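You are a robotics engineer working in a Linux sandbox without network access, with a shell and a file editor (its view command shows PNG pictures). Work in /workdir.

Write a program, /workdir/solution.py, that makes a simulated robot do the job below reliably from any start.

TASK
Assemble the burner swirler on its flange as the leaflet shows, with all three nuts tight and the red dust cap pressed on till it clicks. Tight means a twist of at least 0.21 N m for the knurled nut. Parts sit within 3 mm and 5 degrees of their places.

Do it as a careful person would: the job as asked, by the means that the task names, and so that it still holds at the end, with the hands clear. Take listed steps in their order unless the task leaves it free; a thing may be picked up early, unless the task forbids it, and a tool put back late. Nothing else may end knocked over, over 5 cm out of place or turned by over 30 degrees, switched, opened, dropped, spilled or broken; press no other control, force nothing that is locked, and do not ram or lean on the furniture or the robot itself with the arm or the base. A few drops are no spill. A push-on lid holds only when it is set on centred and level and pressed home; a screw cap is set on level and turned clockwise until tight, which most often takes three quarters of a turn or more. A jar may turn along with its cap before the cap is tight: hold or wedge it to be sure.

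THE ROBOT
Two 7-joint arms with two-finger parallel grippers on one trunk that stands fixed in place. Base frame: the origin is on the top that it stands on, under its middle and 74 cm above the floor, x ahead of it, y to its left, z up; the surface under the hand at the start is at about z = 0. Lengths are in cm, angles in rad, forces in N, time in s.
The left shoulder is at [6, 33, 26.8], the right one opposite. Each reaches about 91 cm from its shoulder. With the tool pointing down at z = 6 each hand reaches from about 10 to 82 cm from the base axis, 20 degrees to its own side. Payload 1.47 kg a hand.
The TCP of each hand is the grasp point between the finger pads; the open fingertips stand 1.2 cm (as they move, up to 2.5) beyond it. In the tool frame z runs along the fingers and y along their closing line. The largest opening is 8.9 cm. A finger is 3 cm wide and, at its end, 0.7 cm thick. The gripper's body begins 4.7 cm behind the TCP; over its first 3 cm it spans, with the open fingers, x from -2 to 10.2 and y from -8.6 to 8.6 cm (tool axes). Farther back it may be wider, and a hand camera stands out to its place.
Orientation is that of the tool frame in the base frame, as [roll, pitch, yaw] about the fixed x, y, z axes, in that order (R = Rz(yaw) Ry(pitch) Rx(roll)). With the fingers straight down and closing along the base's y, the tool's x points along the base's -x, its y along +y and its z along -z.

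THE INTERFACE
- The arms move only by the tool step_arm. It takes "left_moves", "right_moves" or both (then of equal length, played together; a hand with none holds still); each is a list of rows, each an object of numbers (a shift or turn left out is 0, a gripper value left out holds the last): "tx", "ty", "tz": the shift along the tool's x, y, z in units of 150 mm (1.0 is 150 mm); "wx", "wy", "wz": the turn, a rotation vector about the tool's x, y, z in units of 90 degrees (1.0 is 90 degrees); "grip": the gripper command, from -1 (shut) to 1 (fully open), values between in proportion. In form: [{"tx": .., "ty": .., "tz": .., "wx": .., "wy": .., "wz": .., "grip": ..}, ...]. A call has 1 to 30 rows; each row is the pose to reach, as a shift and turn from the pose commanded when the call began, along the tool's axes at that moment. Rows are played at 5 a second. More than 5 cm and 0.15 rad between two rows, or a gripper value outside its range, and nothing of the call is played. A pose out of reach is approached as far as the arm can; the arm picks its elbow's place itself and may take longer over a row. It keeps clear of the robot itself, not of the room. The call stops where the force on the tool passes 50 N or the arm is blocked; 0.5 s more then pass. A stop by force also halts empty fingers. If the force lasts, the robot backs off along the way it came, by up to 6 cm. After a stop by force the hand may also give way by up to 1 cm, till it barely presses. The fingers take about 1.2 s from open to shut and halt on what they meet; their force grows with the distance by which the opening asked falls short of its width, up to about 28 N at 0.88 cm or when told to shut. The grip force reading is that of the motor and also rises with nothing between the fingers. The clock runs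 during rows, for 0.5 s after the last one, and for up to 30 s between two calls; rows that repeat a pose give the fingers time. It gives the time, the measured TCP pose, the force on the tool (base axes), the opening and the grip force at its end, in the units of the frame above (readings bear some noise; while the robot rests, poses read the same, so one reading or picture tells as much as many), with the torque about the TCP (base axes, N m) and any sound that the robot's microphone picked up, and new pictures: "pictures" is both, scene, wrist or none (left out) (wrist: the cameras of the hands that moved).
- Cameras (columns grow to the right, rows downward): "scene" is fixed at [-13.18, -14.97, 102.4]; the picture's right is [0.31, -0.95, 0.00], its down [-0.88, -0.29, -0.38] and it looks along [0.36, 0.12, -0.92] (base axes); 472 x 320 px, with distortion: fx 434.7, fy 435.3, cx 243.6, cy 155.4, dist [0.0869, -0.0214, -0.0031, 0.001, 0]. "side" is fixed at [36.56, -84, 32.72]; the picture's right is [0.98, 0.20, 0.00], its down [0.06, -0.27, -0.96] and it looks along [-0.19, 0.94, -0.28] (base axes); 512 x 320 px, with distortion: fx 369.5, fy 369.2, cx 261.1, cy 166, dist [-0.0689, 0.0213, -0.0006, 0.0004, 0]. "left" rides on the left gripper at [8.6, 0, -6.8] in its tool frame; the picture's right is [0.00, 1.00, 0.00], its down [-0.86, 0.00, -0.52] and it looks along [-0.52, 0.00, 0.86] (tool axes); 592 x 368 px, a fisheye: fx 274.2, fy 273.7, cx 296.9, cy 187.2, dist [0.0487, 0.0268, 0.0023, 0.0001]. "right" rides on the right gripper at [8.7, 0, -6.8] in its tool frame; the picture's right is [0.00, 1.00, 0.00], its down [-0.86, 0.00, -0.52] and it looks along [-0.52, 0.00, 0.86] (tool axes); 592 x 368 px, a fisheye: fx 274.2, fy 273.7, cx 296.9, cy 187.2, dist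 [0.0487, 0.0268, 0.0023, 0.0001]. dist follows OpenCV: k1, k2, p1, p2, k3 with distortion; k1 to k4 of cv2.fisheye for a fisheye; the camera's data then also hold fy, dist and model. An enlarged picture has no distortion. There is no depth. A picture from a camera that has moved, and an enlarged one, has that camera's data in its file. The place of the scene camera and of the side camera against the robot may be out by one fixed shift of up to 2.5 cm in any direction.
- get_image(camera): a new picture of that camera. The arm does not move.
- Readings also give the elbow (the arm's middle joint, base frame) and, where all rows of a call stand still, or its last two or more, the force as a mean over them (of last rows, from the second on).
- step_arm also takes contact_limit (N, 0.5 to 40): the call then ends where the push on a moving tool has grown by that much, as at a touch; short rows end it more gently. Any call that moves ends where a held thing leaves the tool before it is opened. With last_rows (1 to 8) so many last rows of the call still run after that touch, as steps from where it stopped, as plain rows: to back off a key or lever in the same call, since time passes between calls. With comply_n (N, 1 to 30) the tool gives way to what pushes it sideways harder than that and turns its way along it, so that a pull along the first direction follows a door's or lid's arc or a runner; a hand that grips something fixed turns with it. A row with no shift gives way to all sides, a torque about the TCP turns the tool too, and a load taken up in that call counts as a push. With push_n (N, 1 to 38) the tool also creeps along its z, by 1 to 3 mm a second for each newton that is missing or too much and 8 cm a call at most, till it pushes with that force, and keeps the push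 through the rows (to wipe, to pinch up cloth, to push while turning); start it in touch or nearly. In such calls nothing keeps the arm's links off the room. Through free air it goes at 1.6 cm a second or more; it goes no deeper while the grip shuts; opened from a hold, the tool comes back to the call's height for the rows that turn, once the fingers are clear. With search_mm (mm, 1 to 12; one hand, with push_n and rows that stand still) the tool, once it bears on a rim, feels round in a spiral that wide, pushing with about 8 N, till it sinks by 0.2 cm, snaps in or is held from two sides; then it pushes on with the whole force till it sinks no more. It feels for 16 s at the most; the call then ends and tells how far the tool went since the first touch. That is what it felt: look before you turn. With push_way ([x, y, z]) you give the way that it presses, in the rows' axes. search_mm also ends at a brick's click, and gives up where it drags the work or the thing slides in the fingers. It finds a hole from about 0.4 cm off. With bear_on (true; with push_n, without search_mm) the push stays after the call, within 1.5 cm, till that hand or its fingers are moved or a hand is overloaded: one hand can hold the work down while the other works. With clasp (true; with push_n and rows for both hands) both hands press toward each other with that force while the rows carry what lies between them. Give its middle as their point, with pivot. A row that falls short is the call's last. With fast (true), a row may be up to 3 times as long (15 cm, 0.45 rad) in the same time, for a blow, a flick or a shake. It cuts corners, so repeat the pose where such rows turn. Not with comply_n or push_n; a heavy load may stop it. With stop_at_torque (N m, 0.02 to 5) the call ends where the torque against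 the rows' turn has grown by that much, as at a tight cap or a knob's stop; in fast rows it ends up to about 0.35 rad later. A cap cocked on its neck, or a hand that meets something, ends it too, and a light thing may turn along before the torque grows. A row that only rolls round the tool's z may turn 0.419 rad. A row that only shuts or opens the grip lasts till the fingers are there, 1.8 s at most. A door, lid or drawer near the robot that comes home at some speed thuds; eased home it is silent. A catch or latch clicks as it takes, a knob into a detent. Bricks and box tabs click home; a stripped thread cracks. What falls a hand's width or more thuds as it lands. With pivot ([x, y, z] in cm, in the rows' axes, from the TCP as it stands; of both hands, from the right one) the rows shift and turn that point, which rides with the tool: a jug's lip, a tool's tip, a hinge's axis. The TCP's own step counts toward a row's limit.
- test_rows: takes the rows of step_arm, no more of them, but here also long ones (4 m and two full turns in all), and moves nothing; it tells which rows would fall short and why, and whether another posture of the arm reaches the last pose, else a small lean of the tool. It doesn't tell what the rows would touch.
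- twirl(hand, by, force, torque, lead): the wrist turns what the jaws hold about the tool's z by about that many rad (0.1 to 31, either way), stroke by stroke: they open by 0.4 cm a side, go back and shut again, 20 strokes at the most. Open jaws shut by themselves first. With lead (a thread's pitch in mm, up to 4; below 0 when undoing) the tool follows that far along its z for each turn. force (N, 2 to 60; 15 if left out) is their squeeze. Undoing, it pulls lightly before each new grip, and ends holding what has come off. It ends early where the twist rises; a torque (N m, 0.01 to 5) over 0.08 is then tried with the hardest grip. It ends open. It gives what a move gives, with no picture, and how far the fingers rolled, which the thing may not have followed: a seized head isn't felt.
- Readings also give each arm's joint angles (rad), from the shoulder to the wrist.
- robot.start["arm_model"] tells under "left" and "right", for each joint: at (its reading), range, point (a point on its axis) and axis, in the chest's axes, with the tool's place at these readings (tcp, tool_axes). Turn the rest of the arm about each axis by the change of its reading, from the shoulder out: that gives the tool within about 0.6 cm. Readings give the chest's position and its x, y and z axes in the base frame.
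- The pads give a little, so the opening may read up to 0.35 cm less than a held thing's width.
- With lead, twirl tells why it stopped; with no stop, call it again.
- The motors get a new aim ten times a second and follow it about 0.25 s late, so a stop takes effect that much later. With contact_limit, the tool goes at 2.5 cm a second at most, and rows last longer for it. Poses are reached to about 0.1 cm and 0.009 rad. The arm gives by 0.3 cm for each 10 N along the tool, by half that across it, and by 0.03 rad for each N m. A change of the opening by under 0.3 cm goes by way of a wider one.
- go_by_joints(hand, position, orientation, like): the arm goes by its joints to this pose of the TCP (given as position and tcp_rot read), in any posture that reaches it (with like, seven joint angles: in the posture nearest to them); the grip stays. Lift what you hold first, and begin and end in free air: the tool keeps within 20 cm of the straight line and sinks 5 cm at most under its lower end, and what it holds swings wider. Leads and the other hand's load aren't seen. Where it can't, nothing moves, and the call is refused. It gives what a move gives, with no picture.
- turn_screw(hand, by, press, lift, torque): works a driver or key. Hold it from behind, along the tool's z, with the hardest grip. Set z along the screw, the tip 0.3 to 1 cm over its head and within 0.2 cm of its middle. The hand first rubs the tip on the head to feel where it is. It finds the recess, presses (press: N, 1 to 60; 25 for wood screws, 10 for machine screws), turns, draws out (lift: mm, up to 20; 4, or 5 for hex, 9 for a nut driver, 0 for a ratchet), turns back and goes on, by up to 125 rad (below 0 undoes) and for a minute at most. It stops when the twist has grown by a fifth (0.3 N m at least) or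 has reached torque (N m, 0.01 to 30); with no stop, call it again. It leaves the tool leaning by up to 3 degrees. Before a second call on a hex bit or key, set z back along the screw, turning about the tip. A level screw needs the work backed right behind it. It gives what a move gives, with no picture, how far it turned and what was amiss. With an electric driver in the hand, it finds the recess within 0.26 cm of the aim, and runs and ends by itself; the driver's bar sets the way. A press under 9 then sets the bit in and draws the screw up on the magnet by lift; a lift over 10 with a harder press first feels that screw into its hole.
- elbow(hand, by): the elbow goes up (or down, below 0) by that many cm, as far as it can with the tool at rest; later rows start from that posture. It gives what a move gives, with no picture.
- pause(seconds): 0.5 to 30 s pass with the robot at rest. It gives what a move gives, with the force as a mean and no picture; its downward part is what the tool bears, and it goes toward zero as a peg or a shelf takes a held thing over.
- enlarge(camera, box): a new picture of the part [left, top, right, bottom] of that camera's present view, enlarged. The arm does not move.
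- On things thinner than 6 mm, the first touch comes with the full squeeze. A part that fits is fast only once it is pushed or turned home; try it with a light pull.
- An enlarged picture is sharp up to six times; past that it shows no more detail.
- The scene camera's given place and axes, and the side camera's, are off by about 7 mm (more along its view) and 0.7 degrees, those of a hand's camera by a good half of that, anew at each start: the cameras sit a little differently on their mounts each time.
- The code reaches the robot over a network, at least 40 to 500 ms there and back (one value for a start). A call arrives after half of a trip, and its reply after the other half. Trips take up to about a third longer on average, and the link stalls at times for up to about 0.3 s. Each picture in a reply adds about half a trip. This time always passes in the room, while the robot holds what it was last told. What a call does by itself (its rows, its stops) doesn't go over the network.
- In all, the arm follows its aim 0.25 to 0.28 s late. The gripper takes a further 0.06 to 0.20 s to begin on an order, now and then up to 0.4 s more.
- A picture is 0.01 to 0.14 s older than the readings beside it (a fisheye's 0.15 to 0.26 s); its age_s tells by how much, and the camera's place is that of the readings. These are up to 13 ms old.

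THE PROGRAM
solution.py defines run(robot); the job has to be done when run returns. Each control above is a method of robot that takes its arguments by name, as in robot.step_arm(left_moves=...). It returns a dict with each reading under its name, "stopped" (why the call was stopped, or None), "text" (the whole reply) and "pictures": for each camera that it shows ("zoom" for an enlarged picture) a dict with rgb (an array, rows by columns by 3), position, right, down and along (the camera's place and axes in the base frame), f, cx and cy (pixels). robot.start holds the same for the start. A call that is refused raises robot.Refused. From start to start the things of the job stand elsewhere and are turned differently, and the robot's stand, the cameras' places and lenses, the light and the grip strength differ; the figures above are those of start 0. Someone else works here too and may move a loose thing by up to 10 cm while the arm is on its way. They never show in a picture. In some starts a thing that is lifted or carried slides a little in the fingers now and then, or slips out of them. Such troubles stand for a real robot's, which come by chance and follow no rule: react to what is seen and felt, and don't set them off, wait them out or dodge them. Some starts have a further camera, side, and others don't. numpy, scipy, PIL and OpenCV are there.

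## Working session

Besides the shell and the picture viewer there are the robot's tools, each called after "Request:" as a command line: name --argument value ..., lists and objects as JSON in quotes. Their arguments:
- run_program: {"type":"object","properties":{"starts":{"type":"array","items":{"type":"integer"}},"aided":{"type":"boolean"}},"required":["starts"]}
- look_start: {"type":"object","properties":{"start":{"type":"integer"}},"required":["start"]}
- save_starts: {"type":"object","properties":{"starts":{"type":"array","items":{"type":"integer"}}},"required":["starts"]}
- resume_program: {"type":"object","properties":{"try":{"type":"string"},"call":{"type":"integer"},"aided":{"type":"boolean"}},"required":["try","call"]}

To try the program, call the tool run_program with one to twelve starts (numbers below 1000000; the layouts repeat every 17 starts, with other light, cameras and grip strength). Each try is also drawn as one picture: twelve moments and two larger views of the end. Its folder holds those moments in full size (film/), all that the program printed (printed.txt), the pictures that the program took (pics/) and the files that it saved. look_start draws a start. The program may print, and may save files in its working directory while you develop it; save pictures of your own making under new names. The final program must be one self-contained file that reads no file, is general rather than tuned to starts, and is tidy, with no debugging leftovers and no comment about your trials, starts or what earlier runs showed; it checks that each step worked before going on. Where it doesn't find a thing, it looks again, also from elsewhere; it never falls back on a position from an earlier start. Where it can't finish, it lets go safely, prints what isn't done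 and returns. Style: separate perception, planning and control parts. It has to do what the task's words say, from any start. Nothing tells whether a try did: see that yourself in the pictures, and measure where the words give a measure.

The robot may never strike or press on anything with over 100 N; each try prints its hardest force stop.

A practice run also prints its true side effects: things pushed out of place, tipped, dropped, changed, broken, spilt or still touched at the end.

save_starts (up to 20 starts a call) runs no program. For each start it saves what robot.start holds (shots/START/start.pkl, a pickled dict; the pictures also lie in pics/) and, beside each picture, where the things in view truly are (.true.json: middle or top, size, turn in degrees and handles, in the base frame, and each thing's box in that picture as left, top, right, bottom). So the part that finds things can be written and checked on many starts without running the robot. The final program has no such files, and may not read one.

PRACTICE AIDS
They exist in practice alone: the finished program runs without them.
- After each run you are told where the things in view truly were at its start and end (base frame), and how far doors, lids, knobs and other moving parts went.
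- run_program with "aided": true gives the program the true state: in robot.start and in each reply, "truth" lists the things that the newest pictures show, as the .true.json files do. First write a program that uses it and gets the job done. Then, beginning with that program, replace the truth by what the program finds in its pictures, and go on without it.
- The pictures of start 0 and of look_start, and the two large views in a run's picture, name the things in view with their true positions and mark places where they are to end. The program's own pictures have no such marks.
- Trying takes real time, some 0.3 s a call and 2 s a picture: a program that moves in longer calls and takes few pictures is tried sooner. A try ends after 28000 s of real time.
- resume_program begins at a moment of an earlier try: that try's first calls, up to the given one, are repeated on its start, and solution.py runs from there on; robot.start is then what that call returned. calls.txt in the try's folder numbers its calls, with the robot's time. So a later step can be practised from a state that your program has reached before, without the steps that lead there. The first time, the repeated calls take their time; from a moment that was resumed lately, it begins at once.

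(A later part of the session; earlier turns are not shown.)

```bash
cd /workdir; cat src/00_head.py src/10_models.py
```

```text
"""Assembles the burner swirler on its flange.

Lengths are in cm, angles in rad, poses are 4x4 matrices in the base frame.
The parts of the file: geometry, models, perception, planning, control, the job.
"""
from contextlib import suppress
from dataclasses import dataclass, field
from itertools import chain, islice, product

import cv2
import numpy as np
from scipy import ndimage
from scipy.optimize import least_squares
from scipy.sparse.csgraph import dijkstra
from scipy.spatial.transform import Rotation

HANDS = ("left", "right")
PI = np.pi
UP = np.array([0.0, 0.0, 1.0])


class Failed(Exception):
    """A step did not work; the message says what was seen or felt."""


class NoWay(Failed):
    """An arm cannot get to where it is wanted."""


class Refusal(NoWay):
    """The robot has turned a move down."""


class Missing(Failed):
    """A thing is not where it was last seen."""

    def __init__(self, thing):
        super().__init__(f"the {thing.kind.name} is not where it was")
        self.thing = thing


class Askew(Failed):
    """A part that was let go does not sit in its place; thing is the part as it lies."""

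    def __init__(self, thing):
        super().__init__(f"the {thing.kind.name} does not sit in its place")
        self.thing = thing


class Lost(Failed):
    """A part has left the fingers or its place; T is where it was last known to be."""

    def __init__(self, kind, T):
        super().__init__(f"the {kind.name} is gone from the fingers or its place")
        self.kind, self.T = kind, T


class BadHold(Failed):
    """The held part cannot be fitted as it lies in the fingers."""


# ======================================================================
# Geometry
# ======================================================================

def wrap(angle):
    return (angle + PI) % (2 * PI) - PI


def unit(v):
    return v / (np.linalg.norm(v, axis=-1, keepdims=True) + 1e-12)


def about(axis, angle):
    """Rotation matrices about axis 0, 1 or 2, for one angle or an array of them."""
    angle = np.asarray(angle, float)
    i, j = (axis + 1) % 3, (axis + 2) % 3
    R = np.zeros(angle.shape + (3, 3))
    R[..., axis, axis] = 1
    R[..., i, i] = R[..., j, j] = np.cos(angle)
    R[..., j, i] = np.sin(angle)
    R[..., i, j] = -np.sin(angle)
    return R


def pose(position=(0, 0, 0), rotation=None):
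    T = np.eye(4)
    T[:3, 3] = position
    if rotation is not None:
        T[:3, :3] = rotation
    return T


def standing(x, y, z=0.0, yaw=0.0):
    return pose((x, y, z), about(2, yaw))


def twist(v):
    """The pose for a shift v[:3] and a rotation vector v[3:]."""
    return pose(v[:3], cv2.Rodrigues(np.array(v[3:6], float))[0])


def inverse(T):
    return pose(-T[:3, :3].T @ T[:3, 3], T[:3, :3].T)


def apply(T, points):
    return np.asarray(points, float) @ T[:3, :3].T + T[:3, 3]


def moved(T, shift):
    return pose(T[:3, 3] + shift, T[:3, :3])


def slid(T, dx, dy, yaw):
    """A pose shifted level, and turned about the vertical."""
    return pose(T[:3, 3] + (dx, dy, 0), about(2, yaw) @ T[:3, :3])


def raised(T, height):
    return moved(T, height * UP)


def yaw_of(T):
    return np.arctan2(T[1, 0], T[0, 0])


def lean_of(T):
    """The angle between a pose's z axis and the vertical."""
    return np.arccos(np.clip(T[2, 2], -1, 1))


def apart(A, B):
    """The level distance between two poses."""
    return np.linalg.norm(A[:2, 3] - B[:2, 3])


def polar(radius, angle, z=0.0):
    angle = np.asarray(angle, float)
    return np.stack([radius * np.cos(angle), radius * np.sin(angle), z + 0 * angle], -1)


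def pointing_down(heading, tilt=0.0):
    """Tool axes with the camera's side toward heading; a tilt above 0 lifts that side."""
    return about(2, heading) @ np.diag([1.0, -1.0, -1.0]) @ about(1, tilt)


# ======================================================================
# Models: the parts as the leaflet shows them, and the robot's body
# ======================================================================

@dataclass
class Shape:
    """Points on a thing's edges, and the solids that fill it.

    Each edge row holds the point, the edge's direction and, on a curved side that only shows in outline, its normal."""
    edges: np.ndarray = field(default_factory=lambda: np.zeros((0, 3, 3)))
    drums: list = field(default_factory=list)    # (pose of the middle, radius, half height)
    blocks: list = field(default_factory=list)   # (pose of the middle, half sizes)

    @property
    def points(self):
        return self.edges[:, 0]

    def __add__(self, other):
        return Shape(np.vstack([self.edges, other.edges]), self.drums + other.drums, self.blocks + other.blocks)

    def at(self, T):
        return Shape(self.edges @ T[:3, :3].T + np.outer([1, 0, 0], T[:3, 3]),
                     [(T @ M, r, h) for M, r, h in self.drums], [(T @ M, s) for M, s in self.blocks])

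    def near(self, point, reach=12.0):
        """Its solids that come within reach of a point."""
        return Shape(drums=[solid for solid in self.drums if Shape(drums=[solid]).distance(point) < reach],
                     blocks=[solid for solid in self.blocks if Shape(blocks=[solid]).distance(point) < reach])

    def corners(self):
        """Some points that span it."""
        return self.points[~self.edges[:, 2].any(1)][::3]

    def solids(self):
        return Shape(drums=self.drums, blocks=self.blocks)

    def distance(self, points):
        """How far each point is from the solids; below 0 inside."""
        best = np.full(points.shape[:-1], 99.0)
        gaps = [np.abs(apply(inverse(M), points)) - half for M, half in self.blocks]
        for M, radius, half in self.drums:
            p = apply(inverse(M), points)
            gaps.append(np.stack([np.hypot(p[..., 0], p[..., 1]) - radius, np.abs(p[..., 2]) - half], -1))
        for gap in gaps:
            best = np.minimum(best, np.linalg.norm(np.maximum(gap, 0), axis=-1) + np.minimum(gap.max(-1), 0))
        return best

    def hides(self, points, eye, skin=0.02):
        """Whether a solid lies between each point and the eye."""
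        hidden = np.zeros(len(points), bool)
        solids = [(M, half - skin, 0) for M, half in self.blocks]
        solids += [(M, np.array([r, r, h]) - skin, r - skin) for M, r, h in self.drums]
        for M, half, radius in solids:
            p = apply(inverse(M), points)
            ray = apply(inverse(M), eye) - p + 1e-9
            a, b = (-half - p) / ray, (half - p) / ray
            enter, leave = np.minimum(a, b).max(1), np.maximum(a, b).min(1)
            if radius:
                square = (ray[:, :2] ** 2).sum(1)
                middle = -(p[:, :2] * ray[:, :2]).sum(1) / square
                chord = np.sqrt(np.maximum(middle ** 2 - ((p[:, :2] ** 2).sum(1) - radius ** 2) / square, 0))
                enter, leave = np.maximum(enter, middle - chord), np.minimum(leave, middle + chord)
            hidden |= (leave > enter) & (leave > 0) & (enter < 1)
        return hidden


def edges(points, directions, normals=0.0):
    return Shape(np.stack(np.broadcast_arrays(points, directions, normals), -2).reshape(-1, 3, 3))


def circle(radius, z, count=40):
    angles = np.arange(count) * 2 * PI / count
    return edges(polar(radius, angles, z), polar(1, angles + PI / 2))


def line(a, b, spacing=0.3):
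    a, b = np.array(a, float), np.array(b, float)
    count = max(3, int(np.linalg.norm(b - a) / spacing))
    return edges(a + (b - a) * (np.arange(count)[:, None] + 0.5) / count, unit(b - a))


FACETS = 36


def side(lower, upper):
    """The curved side between two circles, each given as (radius, z)."""
    meridian = line((lower[0], 0, lower[1]), (upper[0], 0, upper[1]), 0.25)
    meridian.edges[:, 2] = np.cross([0, 1, 0], meridian.edges[:, 1])
    return copies(meridian, around(0.0, 0, FACETS, 0.0))


def oblong(length, width, z, spacing=0.3):
    corners = [(sx * length / 2, sy * width / 2, z) for sx, sy in ((1, 1), (-1, 1), (-1, -1), (1, -1))]
    return sum((line(corners[i - 1], corners[i], spacing) for i in range(4)), Shape())


def drum(radius, bottom, top):
    return Shape(drums=[(standing(0, 0, (bottom + top) / 2), radius, (top - bottom) / 2)])


def block(length, width, bottom, top):
    return Shape(blocks=[(standing(0, 0, (bottom + top) / 2), np.array([length, width, top - bottom]) / 2)])


def board(foot, ridge, height, width):
    """A thin board that leans from x = foot on the table to x = ridge."""
    T = pose((foot, 0, 0), about(1, np.arctan2(ridge - foot, height)))
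    return block(0.4, width, 0, np.hypot(ridge - foot, height)).at(T)


def copies(shape, places):
    return sum((shape.at(T) for T in places), Shape())


@dataclass(eq=False)
class Kind:
    name: str
    shape: Shape
    radius: float           # of its outline on the table
    height: float
    width: float = 0.0      # between the pads
    waist: tuple = None     # the heights between which it is that wide
    tips: float = 0.0       # the fingertips' height over its foot when it is held
    play: float = 1.6       # how much wider than that the fingers open round it
    entry: float = 0.0      # how far over its place on the flange it starts to go in or on
    period: float = 0.0     # the turn that leaves it looking the same; 0 if it is round
    reversible: bool = False    # whether it is the same upside down
    oblong: tuple = None    # the sides of its outline on the table, unless that is round
    hole: float = 0.0       # the radius within which the table shows through it
    colour: str = None      # tells the small parts apart

    def size(self):
        """How far it reaches from its middle."""
        return np.linalg.norm(self.shape.points - self.height / 2 * UP, axis=1).max()

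    def width_along(self, line):
        """How far apart the pads stand when they close on it along a line of its frame."""
        return (3.2, 0.5, 4.0)[np.abs(line).argmax()] if self is VANE else self.width

    def core(self):
        """Points between the pads wherever these have a hold on it."""
        sides = (np.linspace(-1.5, 1.5, 7), (-0.2, 0.2)) if self is VANE else (0, 0)
        return np.stack(np.meshgrid(*sides, np.linspace(*self.waist, 9)), -1).reshape(-1, 3)

    def footprint(self, points):
        """How far points of the table are from where it stands; below 0 under it."""
        if self.oblong:
            return (np.abs(points[..., :2]) - np.array(self.oblong) / 2).max(-1)
        radius = np.linalg.norm(points[..., :2], axis=-1)
        return np.where(radius < self.hole, 0.1, radius - self.radius)


def around(radius, first, count, z, turn=0.0):
    angles = np.radians(first) + np.arange(count) * 2 * PI / count
    return [standing(*polar(radius, a, z), a + np.radians(turn)) for a in angles]


SLOTS = around(5.2, 20, 9, 1.0, turn=40)
STUDS = around(8.0, 90, 3, 0.0)
POCKETS = [standing(x, 3.6 * (i - (n - 1) / 2), 1.2) for x, n in ((2.7, 5), (-2.7, 4)) for i in range(n)]

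STUD = circle(0.3, 7.0, 16) + circle(0.6, 4.88, 20) + drum(0.4, 4.88, 6.85) + drum(0.6, 1.0, 4.88)
PIN = circle(0.655, 2.0, 24) + circle(0.78, 1.78, 24) + drum(0.78, 1.0, 1.78)
SLOT = oblong(3.85, 1.17, 0.62, 0.5) + oblong(3.38, 0.68, 0.48, 0.5) + block(3.8, 1.1, 0, 0.45)
FLANGE = Kind("flange", circle(9.31, 1.0, 120) + drum(9.3, 0, 0.98) + PIN + copies(STUD, STUDS) + copies(SLOT, SLOTS),
              radius=9.4, height=7.0, period=2 * PI / 3)
RACK = Kind("vane holder", oblong(11, 17.5, 1.2, 0.6) + block(11, 17.5, 0, 1.2) + copies(block(3.8, 1.1, 0, 0.8), POCKETS),
            radius=10.3, height=5.2, period=2 * PI, oblong=(11, 17.5))
VANE_END = (line((1.53, -0.17, 4), (1.53, 0.17, 4), 0.04) + line((1.6, -0.17, 3.92), (1.6, 0.17, 3.92), 0.08)
            + line((1.57, -0.17, 0), (1.57, 0.17, 0), 0.03)
            + line((-1.5, 0.24, 4), (1.5, 0.24, 4), 0.4) + line((-1.5, 0.25, 0), (1.5, 0.25, 0), 0.4)
            + line((1.58, 0.24, 0.2), (1.58, 0.24, 3.8), 0.4) + line((1.58, -0.24, 0.2), (1.58, -0.24, 3.8), 0.4))
VANE = Kind("vane", VANE_END + VANE_END.at(standing(0, 0, 0, PI)) + block(3.08, 0.48, 0, 4.0),
            radius=1.6, height=4.0, width=0.5, waist=(0, 4.0), tips=2.0, play=1.0, entry=0.6, period=PI, reversible=True,
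            colour="grey")
CONE = Kind("hub cone", circle(1.7, 0) + circle(0.85, 0, 24) + circle(1.7, 1.65) + circle(1.3, 3.15) + circle(0.85, 3.15)
            + side((1.7, 0), (1.7, 1.65)) + side((1.7, 1.65), (1.3, 3.15))
            + drum(1.7, 0, 1.65) + drum(1.45, 1.65, 2.5) + drum(1.3, 2.5, 3.15),
            radius=1.7, height=3.2, width=3.4, waist=(0, 1.65), tips=0.3, play=1.0, entry=1.0, colour="grey")
NOZZLE = Kind("nozzle", circle(0.65, 0, 24) + circle(1.0, 1.2) + circle(1.0, 2.35) + circle(0.3, 3.2, 16)
              + circle(0.13, 3.2, 12) + side((0.65, 0), (0.65, 1.2)) + side((1.0, 1.2), (1.0, 2.35))
              + side((0.87, 2.42), (0.3, 3.2)) + drum(0.65, 0, 1.2) + drum(1.0, 1.2, 2.35) + drum(0.5, 2.35, 2.9),
              radius=1.0, height=3.2, width=2.0, waist=(1.2, 2.35), tips=1.4, play=1.2, entry=1.15, colour="brass")
LUG = circle(1.3, 0.6, 24) + circle(0.48, 0.6, 20) + drum(1.3, 0, 0.6)
COVER = Kind("cover", circle(7.1, 0.4, 90) + drum(7.1, 0, 0.4) + circle(2.17, 3.95) + circle(1.8, 3.95)
             + drum(2.17, 0.4, 3.95) + copies(LUG, STUDS),
             radius=7.1, height=3.95, width=4.34, waist=(0.6, 3.95), tips=1.2, entry=2.0, period=2 * PI / 3, hole=2.2)
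NUT = Kind("nut", circle(0.85, 0, 24) + circle(0.48, 0, 16) + circle(1.36, 0.55) + circle(1.36, 1.6) + circle(0.46, 1.6, 24)
           + side((0.85, 0), (0.85, 0.55)) + side((1.36, 0.55), (1.36, 1.6)) + drum(0.85, 0, 0.55) + drum(1.36, 0.55, 1.6),
           radius=1.36, height=1.6, width=2.72, waist=(0.55, 1.6), tips=0.45, entry=0.55, colour="black")
RING = Kind("copper ring", circle(2.78, 0, 48) + circle(2.78, 0.9, 48) + circle(2.3, 0, 48) + circle(2.3, 0.9, 48)
            + side((2.78, 0), (2.78, 0.9)) + drum(2.78, 0, 0.9),
            radius=2.78, height=0.9, width=5.56, waist=(0, 0.9), tips=0.2, entry=3.5, hole=2.2, reversible=True, colour="copper")
CAP = Kind("dust cap", circle(2.58, 0, 48) + circle(2.23, 0, 48) + circle(2.56, 1.52, 48) + side((2.58, 0), (2.58, 1.5))
           + drum(2.56, 0, 1.52),
           radius=2.58, height=1.62, width=5.16, waist=(0, 1.5), tips=0.3, entry=1.1, colour="red")
LEAFLET = Kind("leaflet", board(-9.65, 4.5, 26.5, 42) + board(9.65, 4.5, 26.5, 42),
               radius=23.2, height=26.5, oblong=(19.3, 42))
ARM_FOOT = Kind("arm's foot", drum(6.0, 0, 32), radius=6.3, height=32)
POLE_FOOT = Kind("pole's foot", drum(5.0, 0, 13), radius=5.0, height=13)

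# The leaflet's steps: each part with the places of its foot in the flange's frame.
STEPS = {VANE: SLOTS, CONE: [standing(0, 0, 1.0)], NOZZLE: [standing(0, 0, 3.0)], COVER: [standing(0, 0, 4.95)],
         NUT: [raised(T, 6.45) for T in STUDS], RING: [standing(0, 0, 5.4)], CAP: [standing(0, 0, 7.8)]}
# What stands on the table at the start, and how many of each.
KIT = [(FLANGE, 1), (COVER, 1), (RACK, 1), (CAP, 1), (RING, 1), (NOZZLE, 1), (CONE, 1), (NUT, 3)]


@dataclass(eq=False)
class Thing:
    """Something in the room, and the parts (kind, place in its frame) that it carries."""
    kind: Kind
    T: np.ndarray
    carries: list = field(default_factory=list)

    def shape(self):
        """Vanes have play in the flange's slots, so their edges say little about where it is."""
        return sum(((kind.shape.solids() if (self.kind, kind) == (FLANGE, VANE) else kind.shape).at(place)
                    for kind, place in self.carries), self.kind.shape)

    def solid(self):
        return self.shape().at(self.T)

    def middle(self):
        return apply(self.T, self.kind.height / 2 * UP)


@dataclass(eq=False)
class Spot:
    """Where a part stands or is to stand: a place in a thing's frame. A loose part is its own thing."""
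    thing: Thing
    place: np.ndarray = field(default_factory=pose)

    def pose(self):
        return self.thing.T @ self.place


@dataclass
class Room:
    """The table, what stands in the way on it and round it, and the things of the job."""
    table: np.ndarray = None          # the pose of a corner of its top
    size: np.ndarray = None
    fixtures: Shape = field(default_factory=Shape)
    clutter: np.ndarray = None        # the distance to whatever else is on the table, on a 1 cm grid
    things: list = field(default_factory=list)

    CLUTTER_HEIGHT = 14.0
    THINGS_HEIGHT = 8.0

    def distance(self, points):
        """How far each point is from all that is not part of the job, less what that may be off by."""
        best = self.fixtures.distance(points)
        if self.clutter is not None:
            p = np.moveaxis(apply(inverse(self.table), points), -1, 0)
            gap = ndimage.map_coordinates(self.clutter, p[:2], order=1, mode="nearest")
            best = np.minimum(best, np.hypot(gap, np.maximum(p[2] - self.CLUTTER_HEIGHT, 0)))
        return best - 0.8

    def headroom(self, points):
        """How far each point is from the table and from the space that the things of the job may take up on it."""
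        over = points[..., 2] - self.THINGS_HEIGHT
        if not self.things:
            return over
        beside = np.min([np.linalg.norm(points[..., :2] - thing.T[:2, 3], axis=-1) - thing.kind.radius - 3
                         for thing in self.things], 0)
        return np.minimum(points[..., 2] - 1.5, np.where(beside > 0, np.hypot(beside, np.maximum(over, 0)), over))

    def mapped(self):
        return self.table is not None

    def of_kind(self, kind):
        return [thing for thing in self.things if thing.kind is kind]

    def at(self, spot):
        """The thing of a spot, and what that stands on."""
        return [thing for thing in self.things
                if thing is spot.thing or thing.kind.footprint(apply(inverse(thing.T), spot.pose()[:3, 3])) < 2.0]

    def supplies(self, kind):
        """The spots of the parts of a kind, in groups that go in turn: first those that lie on something else."""
        loose = [Spot(thing) for thing in self.of_kind(kind)]
        racked = [Spot(rack, place) for rack in self.of_kind(RACK) for held, place in rack.carries if held is kind]
        on_top = [spot for spot in loose if len(self.at(spot)) > 1]
        return [spots for spots in (on_top, [spot for spot in loose if spot not in on_top], racked) if spots]

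    def free_seats(self, kind):
        """The spots of the flange that still lack a part of a kind."""
        return [Spot(flange, place) for flange in self.of_kind(FLANGE) for place in STEPS[kind]
                if not any(held is kind and apart(at, place) < 0.1 for held, at in flange.carries)]

    def remove(self, spot):
        if spot.thing.kind in (RACK, FLANGE):
            spot.thing.carries = [entry for entry in spot.thing.carries if entry[1] is not spot.place]
        else:
            self.things.remove(spot.thing)


def fingertips(opening):
    """How far the fingertips stand beyond the TCP."""
    return np.sqrt(5.5 ** 2 - (0.49 * opening - 0.8145) ** 2) - 3.004


def finger_shape(opening):
    """The fingers as the hand's camera sees them, in the tool's frame."""
    tip, side = fingertips(opening), opening / 2
    finger = (block(3.2, 0.7, tip - 4.1, tip + 0.05).at(standing(0, side + 0.42))
              + block(1.8, 0.8, tip - 4.1, tip - 0.7).at(standing(0, side + 1.1))
              + block(3.6, 3.1, -9, tip - 4.0).at(standing(0, side + 1.65)))
    return finger + finger.at(standing(0, 0, 0, PI)) + block(4.4, 10, -14, -4.7)


def hand_balls(opening):
    """Balls (x, y, z, radius) in the tool's frame that cover the hand and its camera."""
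    tip, side = fingertips(opening), opening / 2
    finger = [(x, side + 0.35, tip - back, 0.42) for x in (-1.2, 0, 1.2) for back in (0.42, 2, 3.6)]
    finger += [(0, side + 0.7, tip - 1.5, 0.7), (0, side + 0.7, tip - 3, 0.7), (0, side + 1.2, tip - 5.7, 1.7),
               (0, 0.4 * opening + 3.2, -6, 2.0), (0, 0.2 * opening + 3.3, -8, 2.2), (0, 2.4, -7.2, 2.7),
               (-4.2, 1, -9, 2.1), (-4.2, 1, -11.5, 2.1), (0, 3.8, -16, 1.9)]
    return np.vstack([finger, np.array(finger) * [1, -1, 1, 1],
                      [(0, 0, -11, 4.6), (9.2, 0, -7.8, 2.4), (5.8, 0, -10, 1.5)]])


def pole_balls():
    """Balls that cover the camera pole between the arms."""
    mast = [(-0.29 * (z - 12), 0, z, 2.3) for z in np.arange(14, 84, 3.0)]
    foot = [(*polar(2.5, a)[:2], z, 2.7) for a in np.arange(8) * PI / 4 for z in (2, 6)]
    return np.array(mast + foot + [(x, 0, 11, 3.2 if x < -5 else 2.6) for x in np.arange(-8.5, 8, 2.6)])


class Arm:
    """Kinematics of one arm, and the balls that cover its links."""

    UPPER = np.array([5.25, 0, 29.3])
    FORE = np.array([7.75, 0, -34.25])
    WRIST = np.array([7.6, 0, -24.68])
    FLIP = np.diag([1.0, -1.0, -1.0])
    # link, middle in the right arm's link frame (the left arm mirrors it), radius
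    BALLS = [
        (2, (0, 0, 0), 5.6), (2, (0, 6.8, 0), 5.2), (2, (0, 7.0, 6), 4.6), (2, (0, 4.0, 11), 5.2),
        (2, (0, 0, 14.5), 5.0), (3, (0, 0, 20), 4.9), (3, (2.5, 0, 25), 5.2), (3, (5.25, 0, 29.3), 5.3),
        (3, (5.25, -4, 29.3), 5.0),
        (4, (0, -6.3, 0), 4.8), (4, (4.0, -6.0, -5), 4.6), (4, (7.75, -3.5, -10), 4.8), (4, (7.75, 0, -14), 4.6),
        (5, (0, 0, 16), 4.3), (5, (0, -3.5, 11.5), 4.0), (5, (0, -6.5, 6), 3.6), (5, (0, -5.5, 0), 4.4),
        (6, (0, 0, 0), 5.2), (6, (4, 0, 0), 4.8), (6, (7.6, 0, 0.5), 4.6), (6, (7.6, 0, -4), 4.4),
        (6, (7.6, 0, -8), 4.4), (6, (7.6, 0, -12), 4.4),
    ]

    def __init__(self, model, chest):
        self.shoulder = np.array(chest, float) + model["point"][0]
        self.signs = np.array([np.sign(model["axis"][0][2]), 1] * 4)[:7]
        self.limits = np.array(model["range"]) + [0.1, -0.1]
        self.links = np.array([ball[0] for ball in self.BALLS])
        self.radii = np.array([ball[2] for ball in self.BALLS])
        column = [(0, 0, z, 5.2) for z in (5, 9, 13, 17, 21)] + [(-7.5, 0, 3, 2.8)]
        column += [(*polar(5.3, a)[:2], 0.3, 1.2) for a in np.arange(14) * PI / 7]
        self.column = np.array(column) + [*self.shoulder[:2], 0, 0]
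        self.core = np.vstack([self.column, [*self.shoulder, 7.0], [*self.shoulder + 9 * UP, 6.0]])
        # The room round both columns that the robot keeps its hands out of.
        self.guard = np.array([(self.shoulder[0] + x, y * self.shoulder[1], z, 7.1)
                               for x in (-1.0, 1.5) for y in (-1, 1) for z in np.arange(5.4, 25, 2.7)])

    def frames(self, q):
        """The axes and the origin of links 2 to 7 for joint angles of shape (n, 7)."""
        q = np.atleast_2d(q) * self.signs
        R2 = about(2, q[:, 0]) @ about(1, q[:, 1])
        R3 = R2 @ about(2, q[:, 2])
        R4 = R3 @ about(1, q[:, 3] - PI)
        R5 = R4 @ about(2, -q[:, 4])
        R6 = R5 @ about(1, q[:, 5])
        shoulder = np.tile(self.shoulder, (len(q), 1))
        elbow = shoulder + R3 @ self.UPPER
        wrist = elbow + R4 @ self.FORE
        tool = R6 @ about(2, -q[:, 6]) @ self.FLIP
        return {2: (R2, shoulder), 3: (R3, shoulder), 4: (R4, elbow), 5: (R5, wrist),
                6: (R6, wrist), 7: (tool, wrist + R6 @ self.WRIST)}

    def upright(self, azimuth, lean, bend, roll):
        """The posture with the arm in one vertical plane and the tool pointing down."""
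        return np.array([azimuth * self.signs[0], lean, 0, bend, 0, PI - bend - lean, roll])

    def tool(self, q):
        R, p = self.frames(q)[7]
        return pose(p[0], R[0])

    def balls(self, frames):
        return np.stack([frames[link][1] + frames[link][0] @ (np.array(middle) * [1, self.signs[0], 1])
                         for link, middle, _ in self.BALLS], 1)

    def postures(self, T, rolls):
        """Two elbow-up postures that reach T for each angle of the last joint; nan where there is none."""
        rolls = np.asarray(rolls, float) * self.signs[6]
        R6 = T[:3, :3] @ self.FLIP @ about(2, rolls)
        reach = T[:3, 3] - R6 @ self.WRIST - self.shoulder
        a, b = np.linalg.norm(self.UPPER), np.linalg.norm(self.FORE)
        with np.errstate(invalid="ignore", divide="ignore"):
            bend = np.arccos(((reach ** 2).sum(1) - a * a - b * b) / (2 * a * b))
            knee = bend + np.arctan2(*self.UPPER[::2]) - np.arctan2(*self.FORE[::2])
            flat = self.UPPER + about(1, knee) @ self.FORE
            slope = np.arctan2(flat[:, 0], flat[:, 2])[:, None]
            e1, hinge = unit(reach), R6[:, :, 1]
            along = (hinge * e1).sum(1, keepdims=True)
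            across = hinge - along * e1
            c = -along / np.tan(knee[:, None] - slope) / np.linalg.norm(across, axis=1, keepdims=True)
            side = np.cross(e1, unit(across)) * np.sqrt(1 - c * c)
            e2 = c * unit(across) - side * np.sign(side[:, 2:])
            x3 = np.sin(slope) * e1 + np.cos(slope) * e2
            z3 = np.cos(slope) * e1 - np.sin(slope) * e2
            R3 = np.stack([x3, np.cross(z3, x3), z3], -1)
            M = (R3 @ about(1, knee)).transpose(0, 2, 1) @ R6
            outer = [knee + PI, np.arctan2(M[:, 0, 1], M[:, 1, 1]), np.arctan2(-M[:, 2, 0], M[:, 2, 2]), rolls]
            q = np.vstack([np.stack([np.arctan2(s * z3[:, 1], s * z3[:, 0]), s * np.arccos(z3[:, 2]),
                                     np.arctan2(s * R3[:, 2, 1], -s * R3[:, 2, 0])] + outer, 1)
                           for s in (1, -1)]) * self.signs
            q[~((q > self.limits[:, 0]) & (q < self.limits[:, 1])).all(1)] = np.nan
        return q
```

```bash
cd /workdir; cat src/30_planning.py src/35_grasps.py
```

```text
# ======================================================================
# Planning: what is in the way, which posture reaches a pose, and by which route
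# ======================================================================

@dataclass
class Reach:
    """A posture for the first of some poses, the room left round the arm in all of them, and its cost."""
    T: np.ndarray
    q: np.ndarray
    clearance: float
    cost: float


def ball_gaps(middles, radii, others):
    """For each posture, the least gap between its balls (n, m, 3) and other balls, fixed or per posture."""
    squares = ((middles ** 2).sum(-1)[..., None] + (others[..., :3] ** 2).sum(-1)[..., None, :]
               - 2 * middles @ np.swapaxes(others[..., :3], -1, -2))
    return (np.sqrt(np.maximum(squares, 0)) - radii[:, None] - others[..., None, :, 3]).min((1, 2))


def body_balls(arm, q, opening, column=True):
    hand = hand_balls(opening)
    return np.vstack([np.c_[arm.balls(arm.frames(q))[0], arm.radii], arm.column if column else arm.column[:0],
                      np.c_[apply(arm.tool(q), hand[:, :3]), hand[:, 3]]])


class Planner:
    """Plans for one arm while the other stands still."""

    ROLLS = np.arange(-2.9, 2.95, 0.145)
    AMPLE = 3.0   # more clearance than this is worth nothing

    def __init__(self, arm, room, other_balls, opening, load=None, touched=(), shunned=()):
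        """load: points of what the hand holds, in the tool's frame; touched: things that the hand may be at;
        shunned: postures that have failed."""
        self.arm, self.room, self.shunned = arm, room, shunned
        self.fixed = np.vstack([pole_balls(), other_balls + [0, 0, 0, 1.5]])
        self.hand = hand_balls(opening)
        if load is not None:
            self.hand = np.vstack([self.hand, np.c_[load, np.zeros(len(load))]])
        self.solids = [(thing, thing.solid(), thing in touched) for thing in room.things]

    def hand_clearance(self, R, p):
        """The room left round the hand at tool poses R (n, 3, 3), p (n, 3)."""
        middles, radii = p[:, None] + self.hand[:, :3] @ R.transpose(0, 2, 1), self.hand[:, 3]
        gaps = self.room.distance(middles) - radii
        for thing, solid, touched in self.solids:
            near = (np.linalg.norm(middles - thing.T[:3, 3], axis=-1) < thing.kind.radius + 14) & (radii >= 0.1 * touched)
            if near.any():
                gap = solid.distance(middles[near]) - radii[np.nonzero(near)[1]]
                gaps[near] = np.minimum(gaps[near], 15 * gap + 2 if touched else 2 * gap - 0.5)
        gaps = np.min([gaps.min(1), ball_gaps(middles, radii, np.vstack([self.fixed, self.arm.column])),
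                       4 * ball_gaps(middles, radii, self.arm.guard) - 0.4], 0)
        return np.where((middles[..., 2] - radii).min(1) < -0.1, -9.0, gaps)

    def arm_clearance(self, q):
        """The room left round the links, and between the hand and the upper arm, in postures (n, 7)."""
        arm, frames = self.arm, self.arm.frames(q)
        middles, (R, p) = arm.balls(frames), frames[7]
        bulky = self.hand[self.hand[:, 3] > 1]
        outer = np.concatenate([middles[:, arm.links > 4], p[:, None] + bulky[:, :3] @ R.transpose(0, 2, 1)], 1)
        outer_radii = np.r_[arm.radii[arm.links > 4], bulky[:, 3]]
        upper = np.concatenate([middles, np.broadcast_to(arm.radii[:, None], (len(p), len(arm.radii), 1))], -1)
        return np.min([(np.minimum(self.room.distance(middles), self.room.headroom(middles)) - arm.radii).min(1),
                       ball_gaps(middles, arm.radii, self.fixed),
                       ball_gaps(outer, outer_radii, arm.guard),
                       ball_gaps(outer, outer_radii, upper[:, :6])], 0)

    def in_sight(self, point, eye):
        """Whether neither the room nor the robot's fixed parts stand between a point and an eye."""
        ray = point + (eye - point) * np.linspace(0.15, 1, 16)[:, None]
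        return (self.room.distance(ray).min() > -0.5
                and ball_gaps(ray[None], np.zeros(len(ray)), np.vstack([self.fixed, self.arm.core]))[0] > 0.5)

    def clearance(self, q):
        return np.minimum(self.arm_clearance(q), self.hand_clearance(*self.arm.frames(q)[7]))

    def reach(self, poses, near, roll=0.0):
        """The best posture that passes through poses, and can roll the tool that far either way; None if there is none."""
        arm, stack = self.arm, np.array(poses)
        hand = self.hand_clearance(stack[:, :3, :3], stack[:, :3, 3]).min()
        if hand < 0:
            return None
        q = np.array([arm.postures(T, self.ROLLS) for T in poses])
        q = q[:, np.isfinite(q).all((0, 2))]
        q = q[:, (np.abs(q - q[0]).max((0, 2)) < 1.2) & (np.abs(q[0, :, 4]) < 1.35) & (q[0, :, 5] > 0.1)
              & (np.abs(q[0, :, 2]) < 1.9) & (np.abs(q[0, :, 6]) < 2.9 - 1.15 * roll)]
        if not q.size:
            return None
        clearance = np.minimum(hand, self.arm_clearance(q.reshape(-1, 7)).reshape(q.shape[:2]).min(0))
        to_limit = np.minimum(q - arm.limits[:, 0], arm.limits[:, 1] - q).min((0, 2))
        cost = (np.maximum(self.AMPLE - clearance, 0) ** 2 + 0.8 * q[0, :, 4] ** 2 + 0.25 * np.abs(q[0, :, 2])
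                + 0.15 * np.abs(q[0] - near).max(1) + 8 * np.maximum(0.25 - to_limit, 0)
                + 6 * np.maximum(0.9 - q[:, :, 3].min(0), 0) + 4 * np.abs(q - q[0]).max((0, 2)) ** 2)
        cost[clearance < 0] = np.inf
        for posture in self.shunned:
            cost[np.abs(q[0] - posture).max(1) < 0.4] = np.inf
        best = cost.argmin()
        return Reach(poses[0], q[0, best], clearance[best], cost[best]) if np.isfinite(cost[best]) else None

    def free(self, a, b, margin):
        """Whether the straight way between two postures keeps the margin, or what its ends have."""
        count = int(np.abs(b - a).max() / 0.035) + 4
        clearance = self.clearance(a + (b - a) * np.linspace(0, 1, count)[:, None])
        share = np.linspace(0, 1, count)
        ease = margin * np.abs(b - a).max() / 0.25
        needed = np.minimum(margin, np.minimum(clearance[0] + ease * share, clearance[-1] + ease * (1 - share)) - 0.4)
        return (clearance >= needed).all()

    def pieces(self, a, b):
        """Postures that cut a move of the joints till the tool strays and sinks little; else the robot finds a way of its own."""
        share = np.linspace(0, 1, 21)[:, None]
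        p = self.arm.frames(a + (b - a) * share)[7][1]
        if np.linalg.norm(p - p[0] - (p[-1] - p[0]) * share, axis=1).max() < 15 and p[:, 2].min() > p[[0, -1], 2].min() - 3:
            return [b]
        return self.pieces(a, (a + b) / 2) + self.pieces((a + b) / 2, b)

    def route(self, start, goal, trail=(), barred=()):
        """Postures that lead from start to goal by straight moves of the joints. trail: postures it has been in."""
        if (tuple(start), tuple(goal)) not in barred and self.free(start, goal, 2.0):
            return [goal]
        for margin, explore in ((2.0, False), (1.5, True), (0.7, True)):
            nodes = self.waypoints(start, goal, trail, margin)
            if path := self.shortest(np.array([start, goal] + nodes), margin, barred):
                return path
            if explore and (nodes := self.explore(start, goal, margin)):
                if path := self.shortest(np.array([start, goal] + nodes), margin - 0.2, barred):
                    return path
        raise NoWay("no free way for the arm")

    def shortest(self, nodes, margin, barred):
        """The shortest free way from the first of some postures to the second, by way of the others; None if there is none."""
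        cost = 0.6 + np.abs(nodes[:, None] - nodes).max(-1) + 0.02 * self.arm.frames(nodes)[7][1][:, 2]
        known = set()
        while True:
            length, before = dijkstra(np.where(np.isfinite(cost), cost, 0), indices=0, return_predecessors=True)
            if not np.isfinite(length[1]):
                return None
            path = [1]
            while path[0] != 0:
                path.insert(0, before[path[0]])
            for leg in zip(path, path[1:]):
                a, b = nodes[list(leg)]
                if leg not in known and ((tuple(a), tuple(b)) in barred or not self.free(a, b, margin)):
                    cost[leg] = np.inf
                    break
                known.add(leg)
            else:
                return list(nodes[path[1:]])

    def explore(self, start, goal, margin):
        """Postures that join start and goal, from two random trees that grow toward each other; none if these do not meet."""
        low = np.maximum(np.minimum(start, goal) - 1.1, self.arm.limits[:, 0])
        high = np.minimum(np.maximum(start, goal) + 1.1, self.arm.limits[:, 1])
        trees = [[[start]], [[goal]]]   # each branch holds the whole way from its root
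        for target in np.random.default_rng(0).uniform(low, high, (500, 7)):
            ends = []
            for tree in trees:
                branch = min(tree, key=lambda branch: np.linalg.norm((branch[-1] - target)[:6]))
                way = np.linspace(branch[-1], target, int(np.abs(target - branch[-1]).max() / 0.035) + 2)
                clearance = self.clearance(way)
                count = np.argmin(np.r_[clearance >= min(margin, clearance[0] - 1e-6), False])
                if count < min(4, len(way)):
                    break
                target = way[count - 1 if count == len(way) else count * 3 // 4]
                tree.append(branch + [target])
                ends.append(tree[-1])
            if len(ends) == 2 and np.allclose(ends[0][-1], ends[1][-1]):
                return ends[0][1:] + ends[1][1:-1]
            trees.reverse()
        return []

    def waypoints(self, start, goal, trail, margin):
        """Postures over, and drawn back from, both ends of a move, and some in the open between them."""
        arm, nodes = self.arm, list(trail)
        for q in (start, goal, (start + goal) / 2):
            T = arm.tool(q)
            out = unit((T[:3, 3] - arm.shoulder) * [1, 1, 0])
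            shifts = [h * UP for h in (4, 9, 16, 26)] + [-8 * T[:3, 2]]
            shifts += [h * UP + d * out for h in (6, 18) for d in (-12, 10)]
            for shift in shifts:
                options = arm.postures(moved(T, shift), q[6] + np.linspace(-0.6, 0.6, 9))
                if np.isfinite(options).any():
                    nodes.append(options[np.nanargmin(np.abs(options - q).sum(1))])
            nodes += [arm.upright(np.arctan2(out[1], out[0]), lean, bend, roll) for roll in (0.0, q[6])
                      for lean, bend in ((-1.05, 2.3), (-0.65, 2.2), (-0.2, 1.9))]
        nodes = np.array(nodes)
        nodes = nodes[((nodes > arm.limits[:, 0]) & (nodes < arm.limits[:, 1])).all(1)]
        return list(nodes[self.clearance(nodes) >= margin])


def cheapest(options):
    return min((option for option in options if option), key=lambda option: option.cost, default=None)


def plan_rest(planner, near, needed):
    """A posture in which an arm waits, drawn in and clear of the balls that the other arm needs."""
    arm = planner.arm
    q = np.array([arm.upright(azimuth, lean, bend, roll) for azimuth in np.arange(-10, 11) * PI / 12
                  for lean, bend in ((-0.85, 2.3), (-0.55, 2.25), (-0.25, 2.0)) for roll in (0, -PI / 2, PI / 2)])
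    gaps = [ball_gaps(balls[None, :, :3], balls[:, 3], needed)[0]
            for balls in (body_balls(arm, posture, 8.9, column=False) for posture in q)]
    cost = (2 * np.maximum(planner.AMPLE - planner.clearance(q), 0) ** 2 + 0.1 * np.maximum(14 - np.array(gaps), 0) ** 2
            + np.abs(q - near).max(1) + 0.5 * np.abs(q[:, 0]) + 0.2 * np.abs(q[:, 6]))
    return q[cost.argmin()]


def rank_viewpoints(camera, arm, points, lacking, screens):
    """Tool poses, best first, with how much detail each would add at points of the table that lack it."""
    ranked = []
    for radius in (22, 36, 50):
        for azimuth in np.arange(-5, 6) * PI / 7:
            for heading in azimuth + np.radians([-135, -45, 45, 135]):
                T = pose(arm.shoulder * [1, 1, 0] + polar(radius, azimuth, 32), pointing_down(heading))
                eye = T @ camera.mount
                shown = camera.lens.shows(apply(inverse(eye), points), border=12)
                detail = detail_at(points[shown], eye[:3, 3], camera.lens, screens + finger_shape(8.9).at(T))
                ranked.append((np.clip(detail - (ENOUGH_DETAIL - lacking[shown]), 0, lacking[shown]).sum(), T))
    return sorted(ranked, key=lambda entry: -entry[0])


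# ======================================================================
# Planning: which hand holds a part, and how
# ======================================================================

TILTS = np.radians([0, 12, 20, 28, 36])
RELEASE = 0.8           # how much wider than a part the fingers open to let it go
OVER_FLANGE = 11.5      # the height of a part's foot when it is brought over the flange


@dataclass
class Visit:
    """How a hand comes down to a spot: the tool's pose on the part, turned; and the posture rise cm back along way."""
    hand: "Hand"
    spot: Spot
    turn: np.ndarray
    grasp: np.ndarray
    rise: float
    way: np.ndarray
    q: np.ndarray
    cost: float

    def tool(self, height=0.0):
        return moved(self.spot.pose() @ self.turn @ self.grasp, height * self.way)


def turns_of(kind):
    """The turns about its axis after which a part is as it was."""
    return [standing(0, 0, 0, yaw) for yaw in np.arange(0, 2 * PI - 0.01, kind.period or PI / 8)]


def grasp_of(kind, tilt=0.0):
    """The tool's pose in a part's frame. A tilted finger holds a low part near its lower corner."""
    R, slope = pointing_down(0, tilt), abs(np.sin(tilt)) + 1e-9
    offset = np.clip(1.55 - (kind.tips - 0.2) / slope, 0, 1.0)
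    tip = max(kind.tips, 0.2 + (1.55 - offset) * slope) * UP + np.sign(tilt) * offset * R[:, 0]
    return pose(tip - fingertips(kind.width) * R[:, 2], R)


def way_up(closing):
    """The steepest direction in which fingers that close along a line slide off a part."""
    return unit(UP - closing[2] * closing)


def ways_off(T):
    """The directions in which open fingers at T may leave a loose part: as steeply as can be, or back along the tool."""
    steepest = way_up(T[:3, 1])
    return [way for way in [steepest] + [-T[:3, 2]] * int(steepest @ -T[:3, 2] < 0.98) if way[2] > 0.65]


def plan_visit(hand, planner, spot, turns, grasp, rise, roll=0.0, loose=False):
    """The cheapest way to come down to a spot with the grasp, turned by one of turns; None if there is none.

    loose: the part lies free, so that the hand need not come straight down."""
    options = []
    for turn in turns:
        T = spot.pose() @ turn @ grasp
        for order, way in enumerate(ways_off(T) if loose else [UP]):
            reach = T[2, 2] < -0.25 and planner.reach([moved(T, rise * share * way) for share in (1, 0.5, 0.2, 0)], hand.joints(), roll)
            if reach:
                options.append(Visit(hand, spot, turn, grasp, rise, way, reach.q,
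                                     reach.cost + 0.5 * order + 0.01 * apart(T, pose(hand.arm.shoulder))))
    return cheapest(options)


def plan_pick(hand, kind, spots, grasp):
    return cheapest(plan_visit(hand, hand.planner(kind.width + kind.play, touched=hand.rig.room.at(spot)), spot,
                               turns_of(kind), grasp, kind.height - kind.tips + 5, loose=spot.thing.kind is kind)
                    for spot in spots)


def plan_put(hand, load, spots):
    """load: the part, with its pose in the tool's frame."""
    return cheapest(plan_visit(hand, hand.planner(load.kind.width + RELEASE, load, [spot.thing]), spot,
                               turns_of(load.kind), inverse(load.T), OVER_FLANGE - spot.pose()[2, 3]) for spot in spots)


def plan_transfer(hands, kind, sources, seats):
    """The visit to one of sources from which a part is most safely brought to one of seats. Tilting costs extra."""
    best, lowest = None, np.inf
    sides = np.arange(4) * PI / 6 if kind is COVER else [0.0]
    for tilt in sorted({*TILTS, *-TILTS}, key=abs):
        for hand in hands:
            extra = 14 * abs(tilt) + 0.5 * hand.resting
            for side in sides:
                grasp = standing(0, 0, 0, side) @ grasp_of(kind, tilt)
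                pick = extra < lowest and plan_pick(hand, kind, sources, grasp)
                put = pick and extra + pick.cost < lowest and plan_put(hand, Thing(kind, inverse(grasp)), seats)
                if put and extra + pick.cost + put.cost < lowest:
                    best, lowest = pick, extra + pick.cost + put.cost
    return best


def plan_strokes(hands, spot):
    """The visit to a nut in the middle of a stroke, and how far the hand can roll from there either way."""
    grasp = grasp_of(NUT)
    for roll in (1.64, 1.2, 0.8, 0.4):
        visits = []
        for hand in hands:
            planner = hand.planner(NUT.width + RELEASE, touched=[spot.thing])
            sweeps = [(turn, np.array([spot.pose() @ turn @ standing(0, 0, 0, yaw) @ grasp for yaw in span(roll, roll / 12)]))
                      for turn in turns_of(NUT)]
            turns = [turn for turn, sweep in sweeps if planner.hand_clearance(sweep[:, :3, :3], sweep[:, :3, 3]).min() > 1.2]
            visit = plan_visit(hand, planner, spot, turns, grasp, 6.15, roll)
            if visit and visit.cost < (5 if roll > 0.5 else np.inf):
                visits.append(visit)
        if visits:
            return min(visits, key=lambda visit: visit.cost + 0.5 * abs(visit.q[6]) + 0.5 * visit.hand.resting), roll
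    raise NoWay("no hand can turn a nut on that stud")


def plan_press(hands, spot):
    """The visit that brings the shut fingertips down on the middle of the cap."""
    grasp = pose((0, 0, CAP.height + fingertips(0)), pointing_down(0))
    visits = [plan_visit(hand, hand.planner(0.0, touched=[spot.thing]), spot, turns_of(CAP), grasp, 5.0) for hand in hands]
    if not any(visits):
        raise NoWay("no hand can press on the cap")
    return min(filter(None, visits), key=lambda visit: visit.cost + 0.5 * visit.hand.resting)
```

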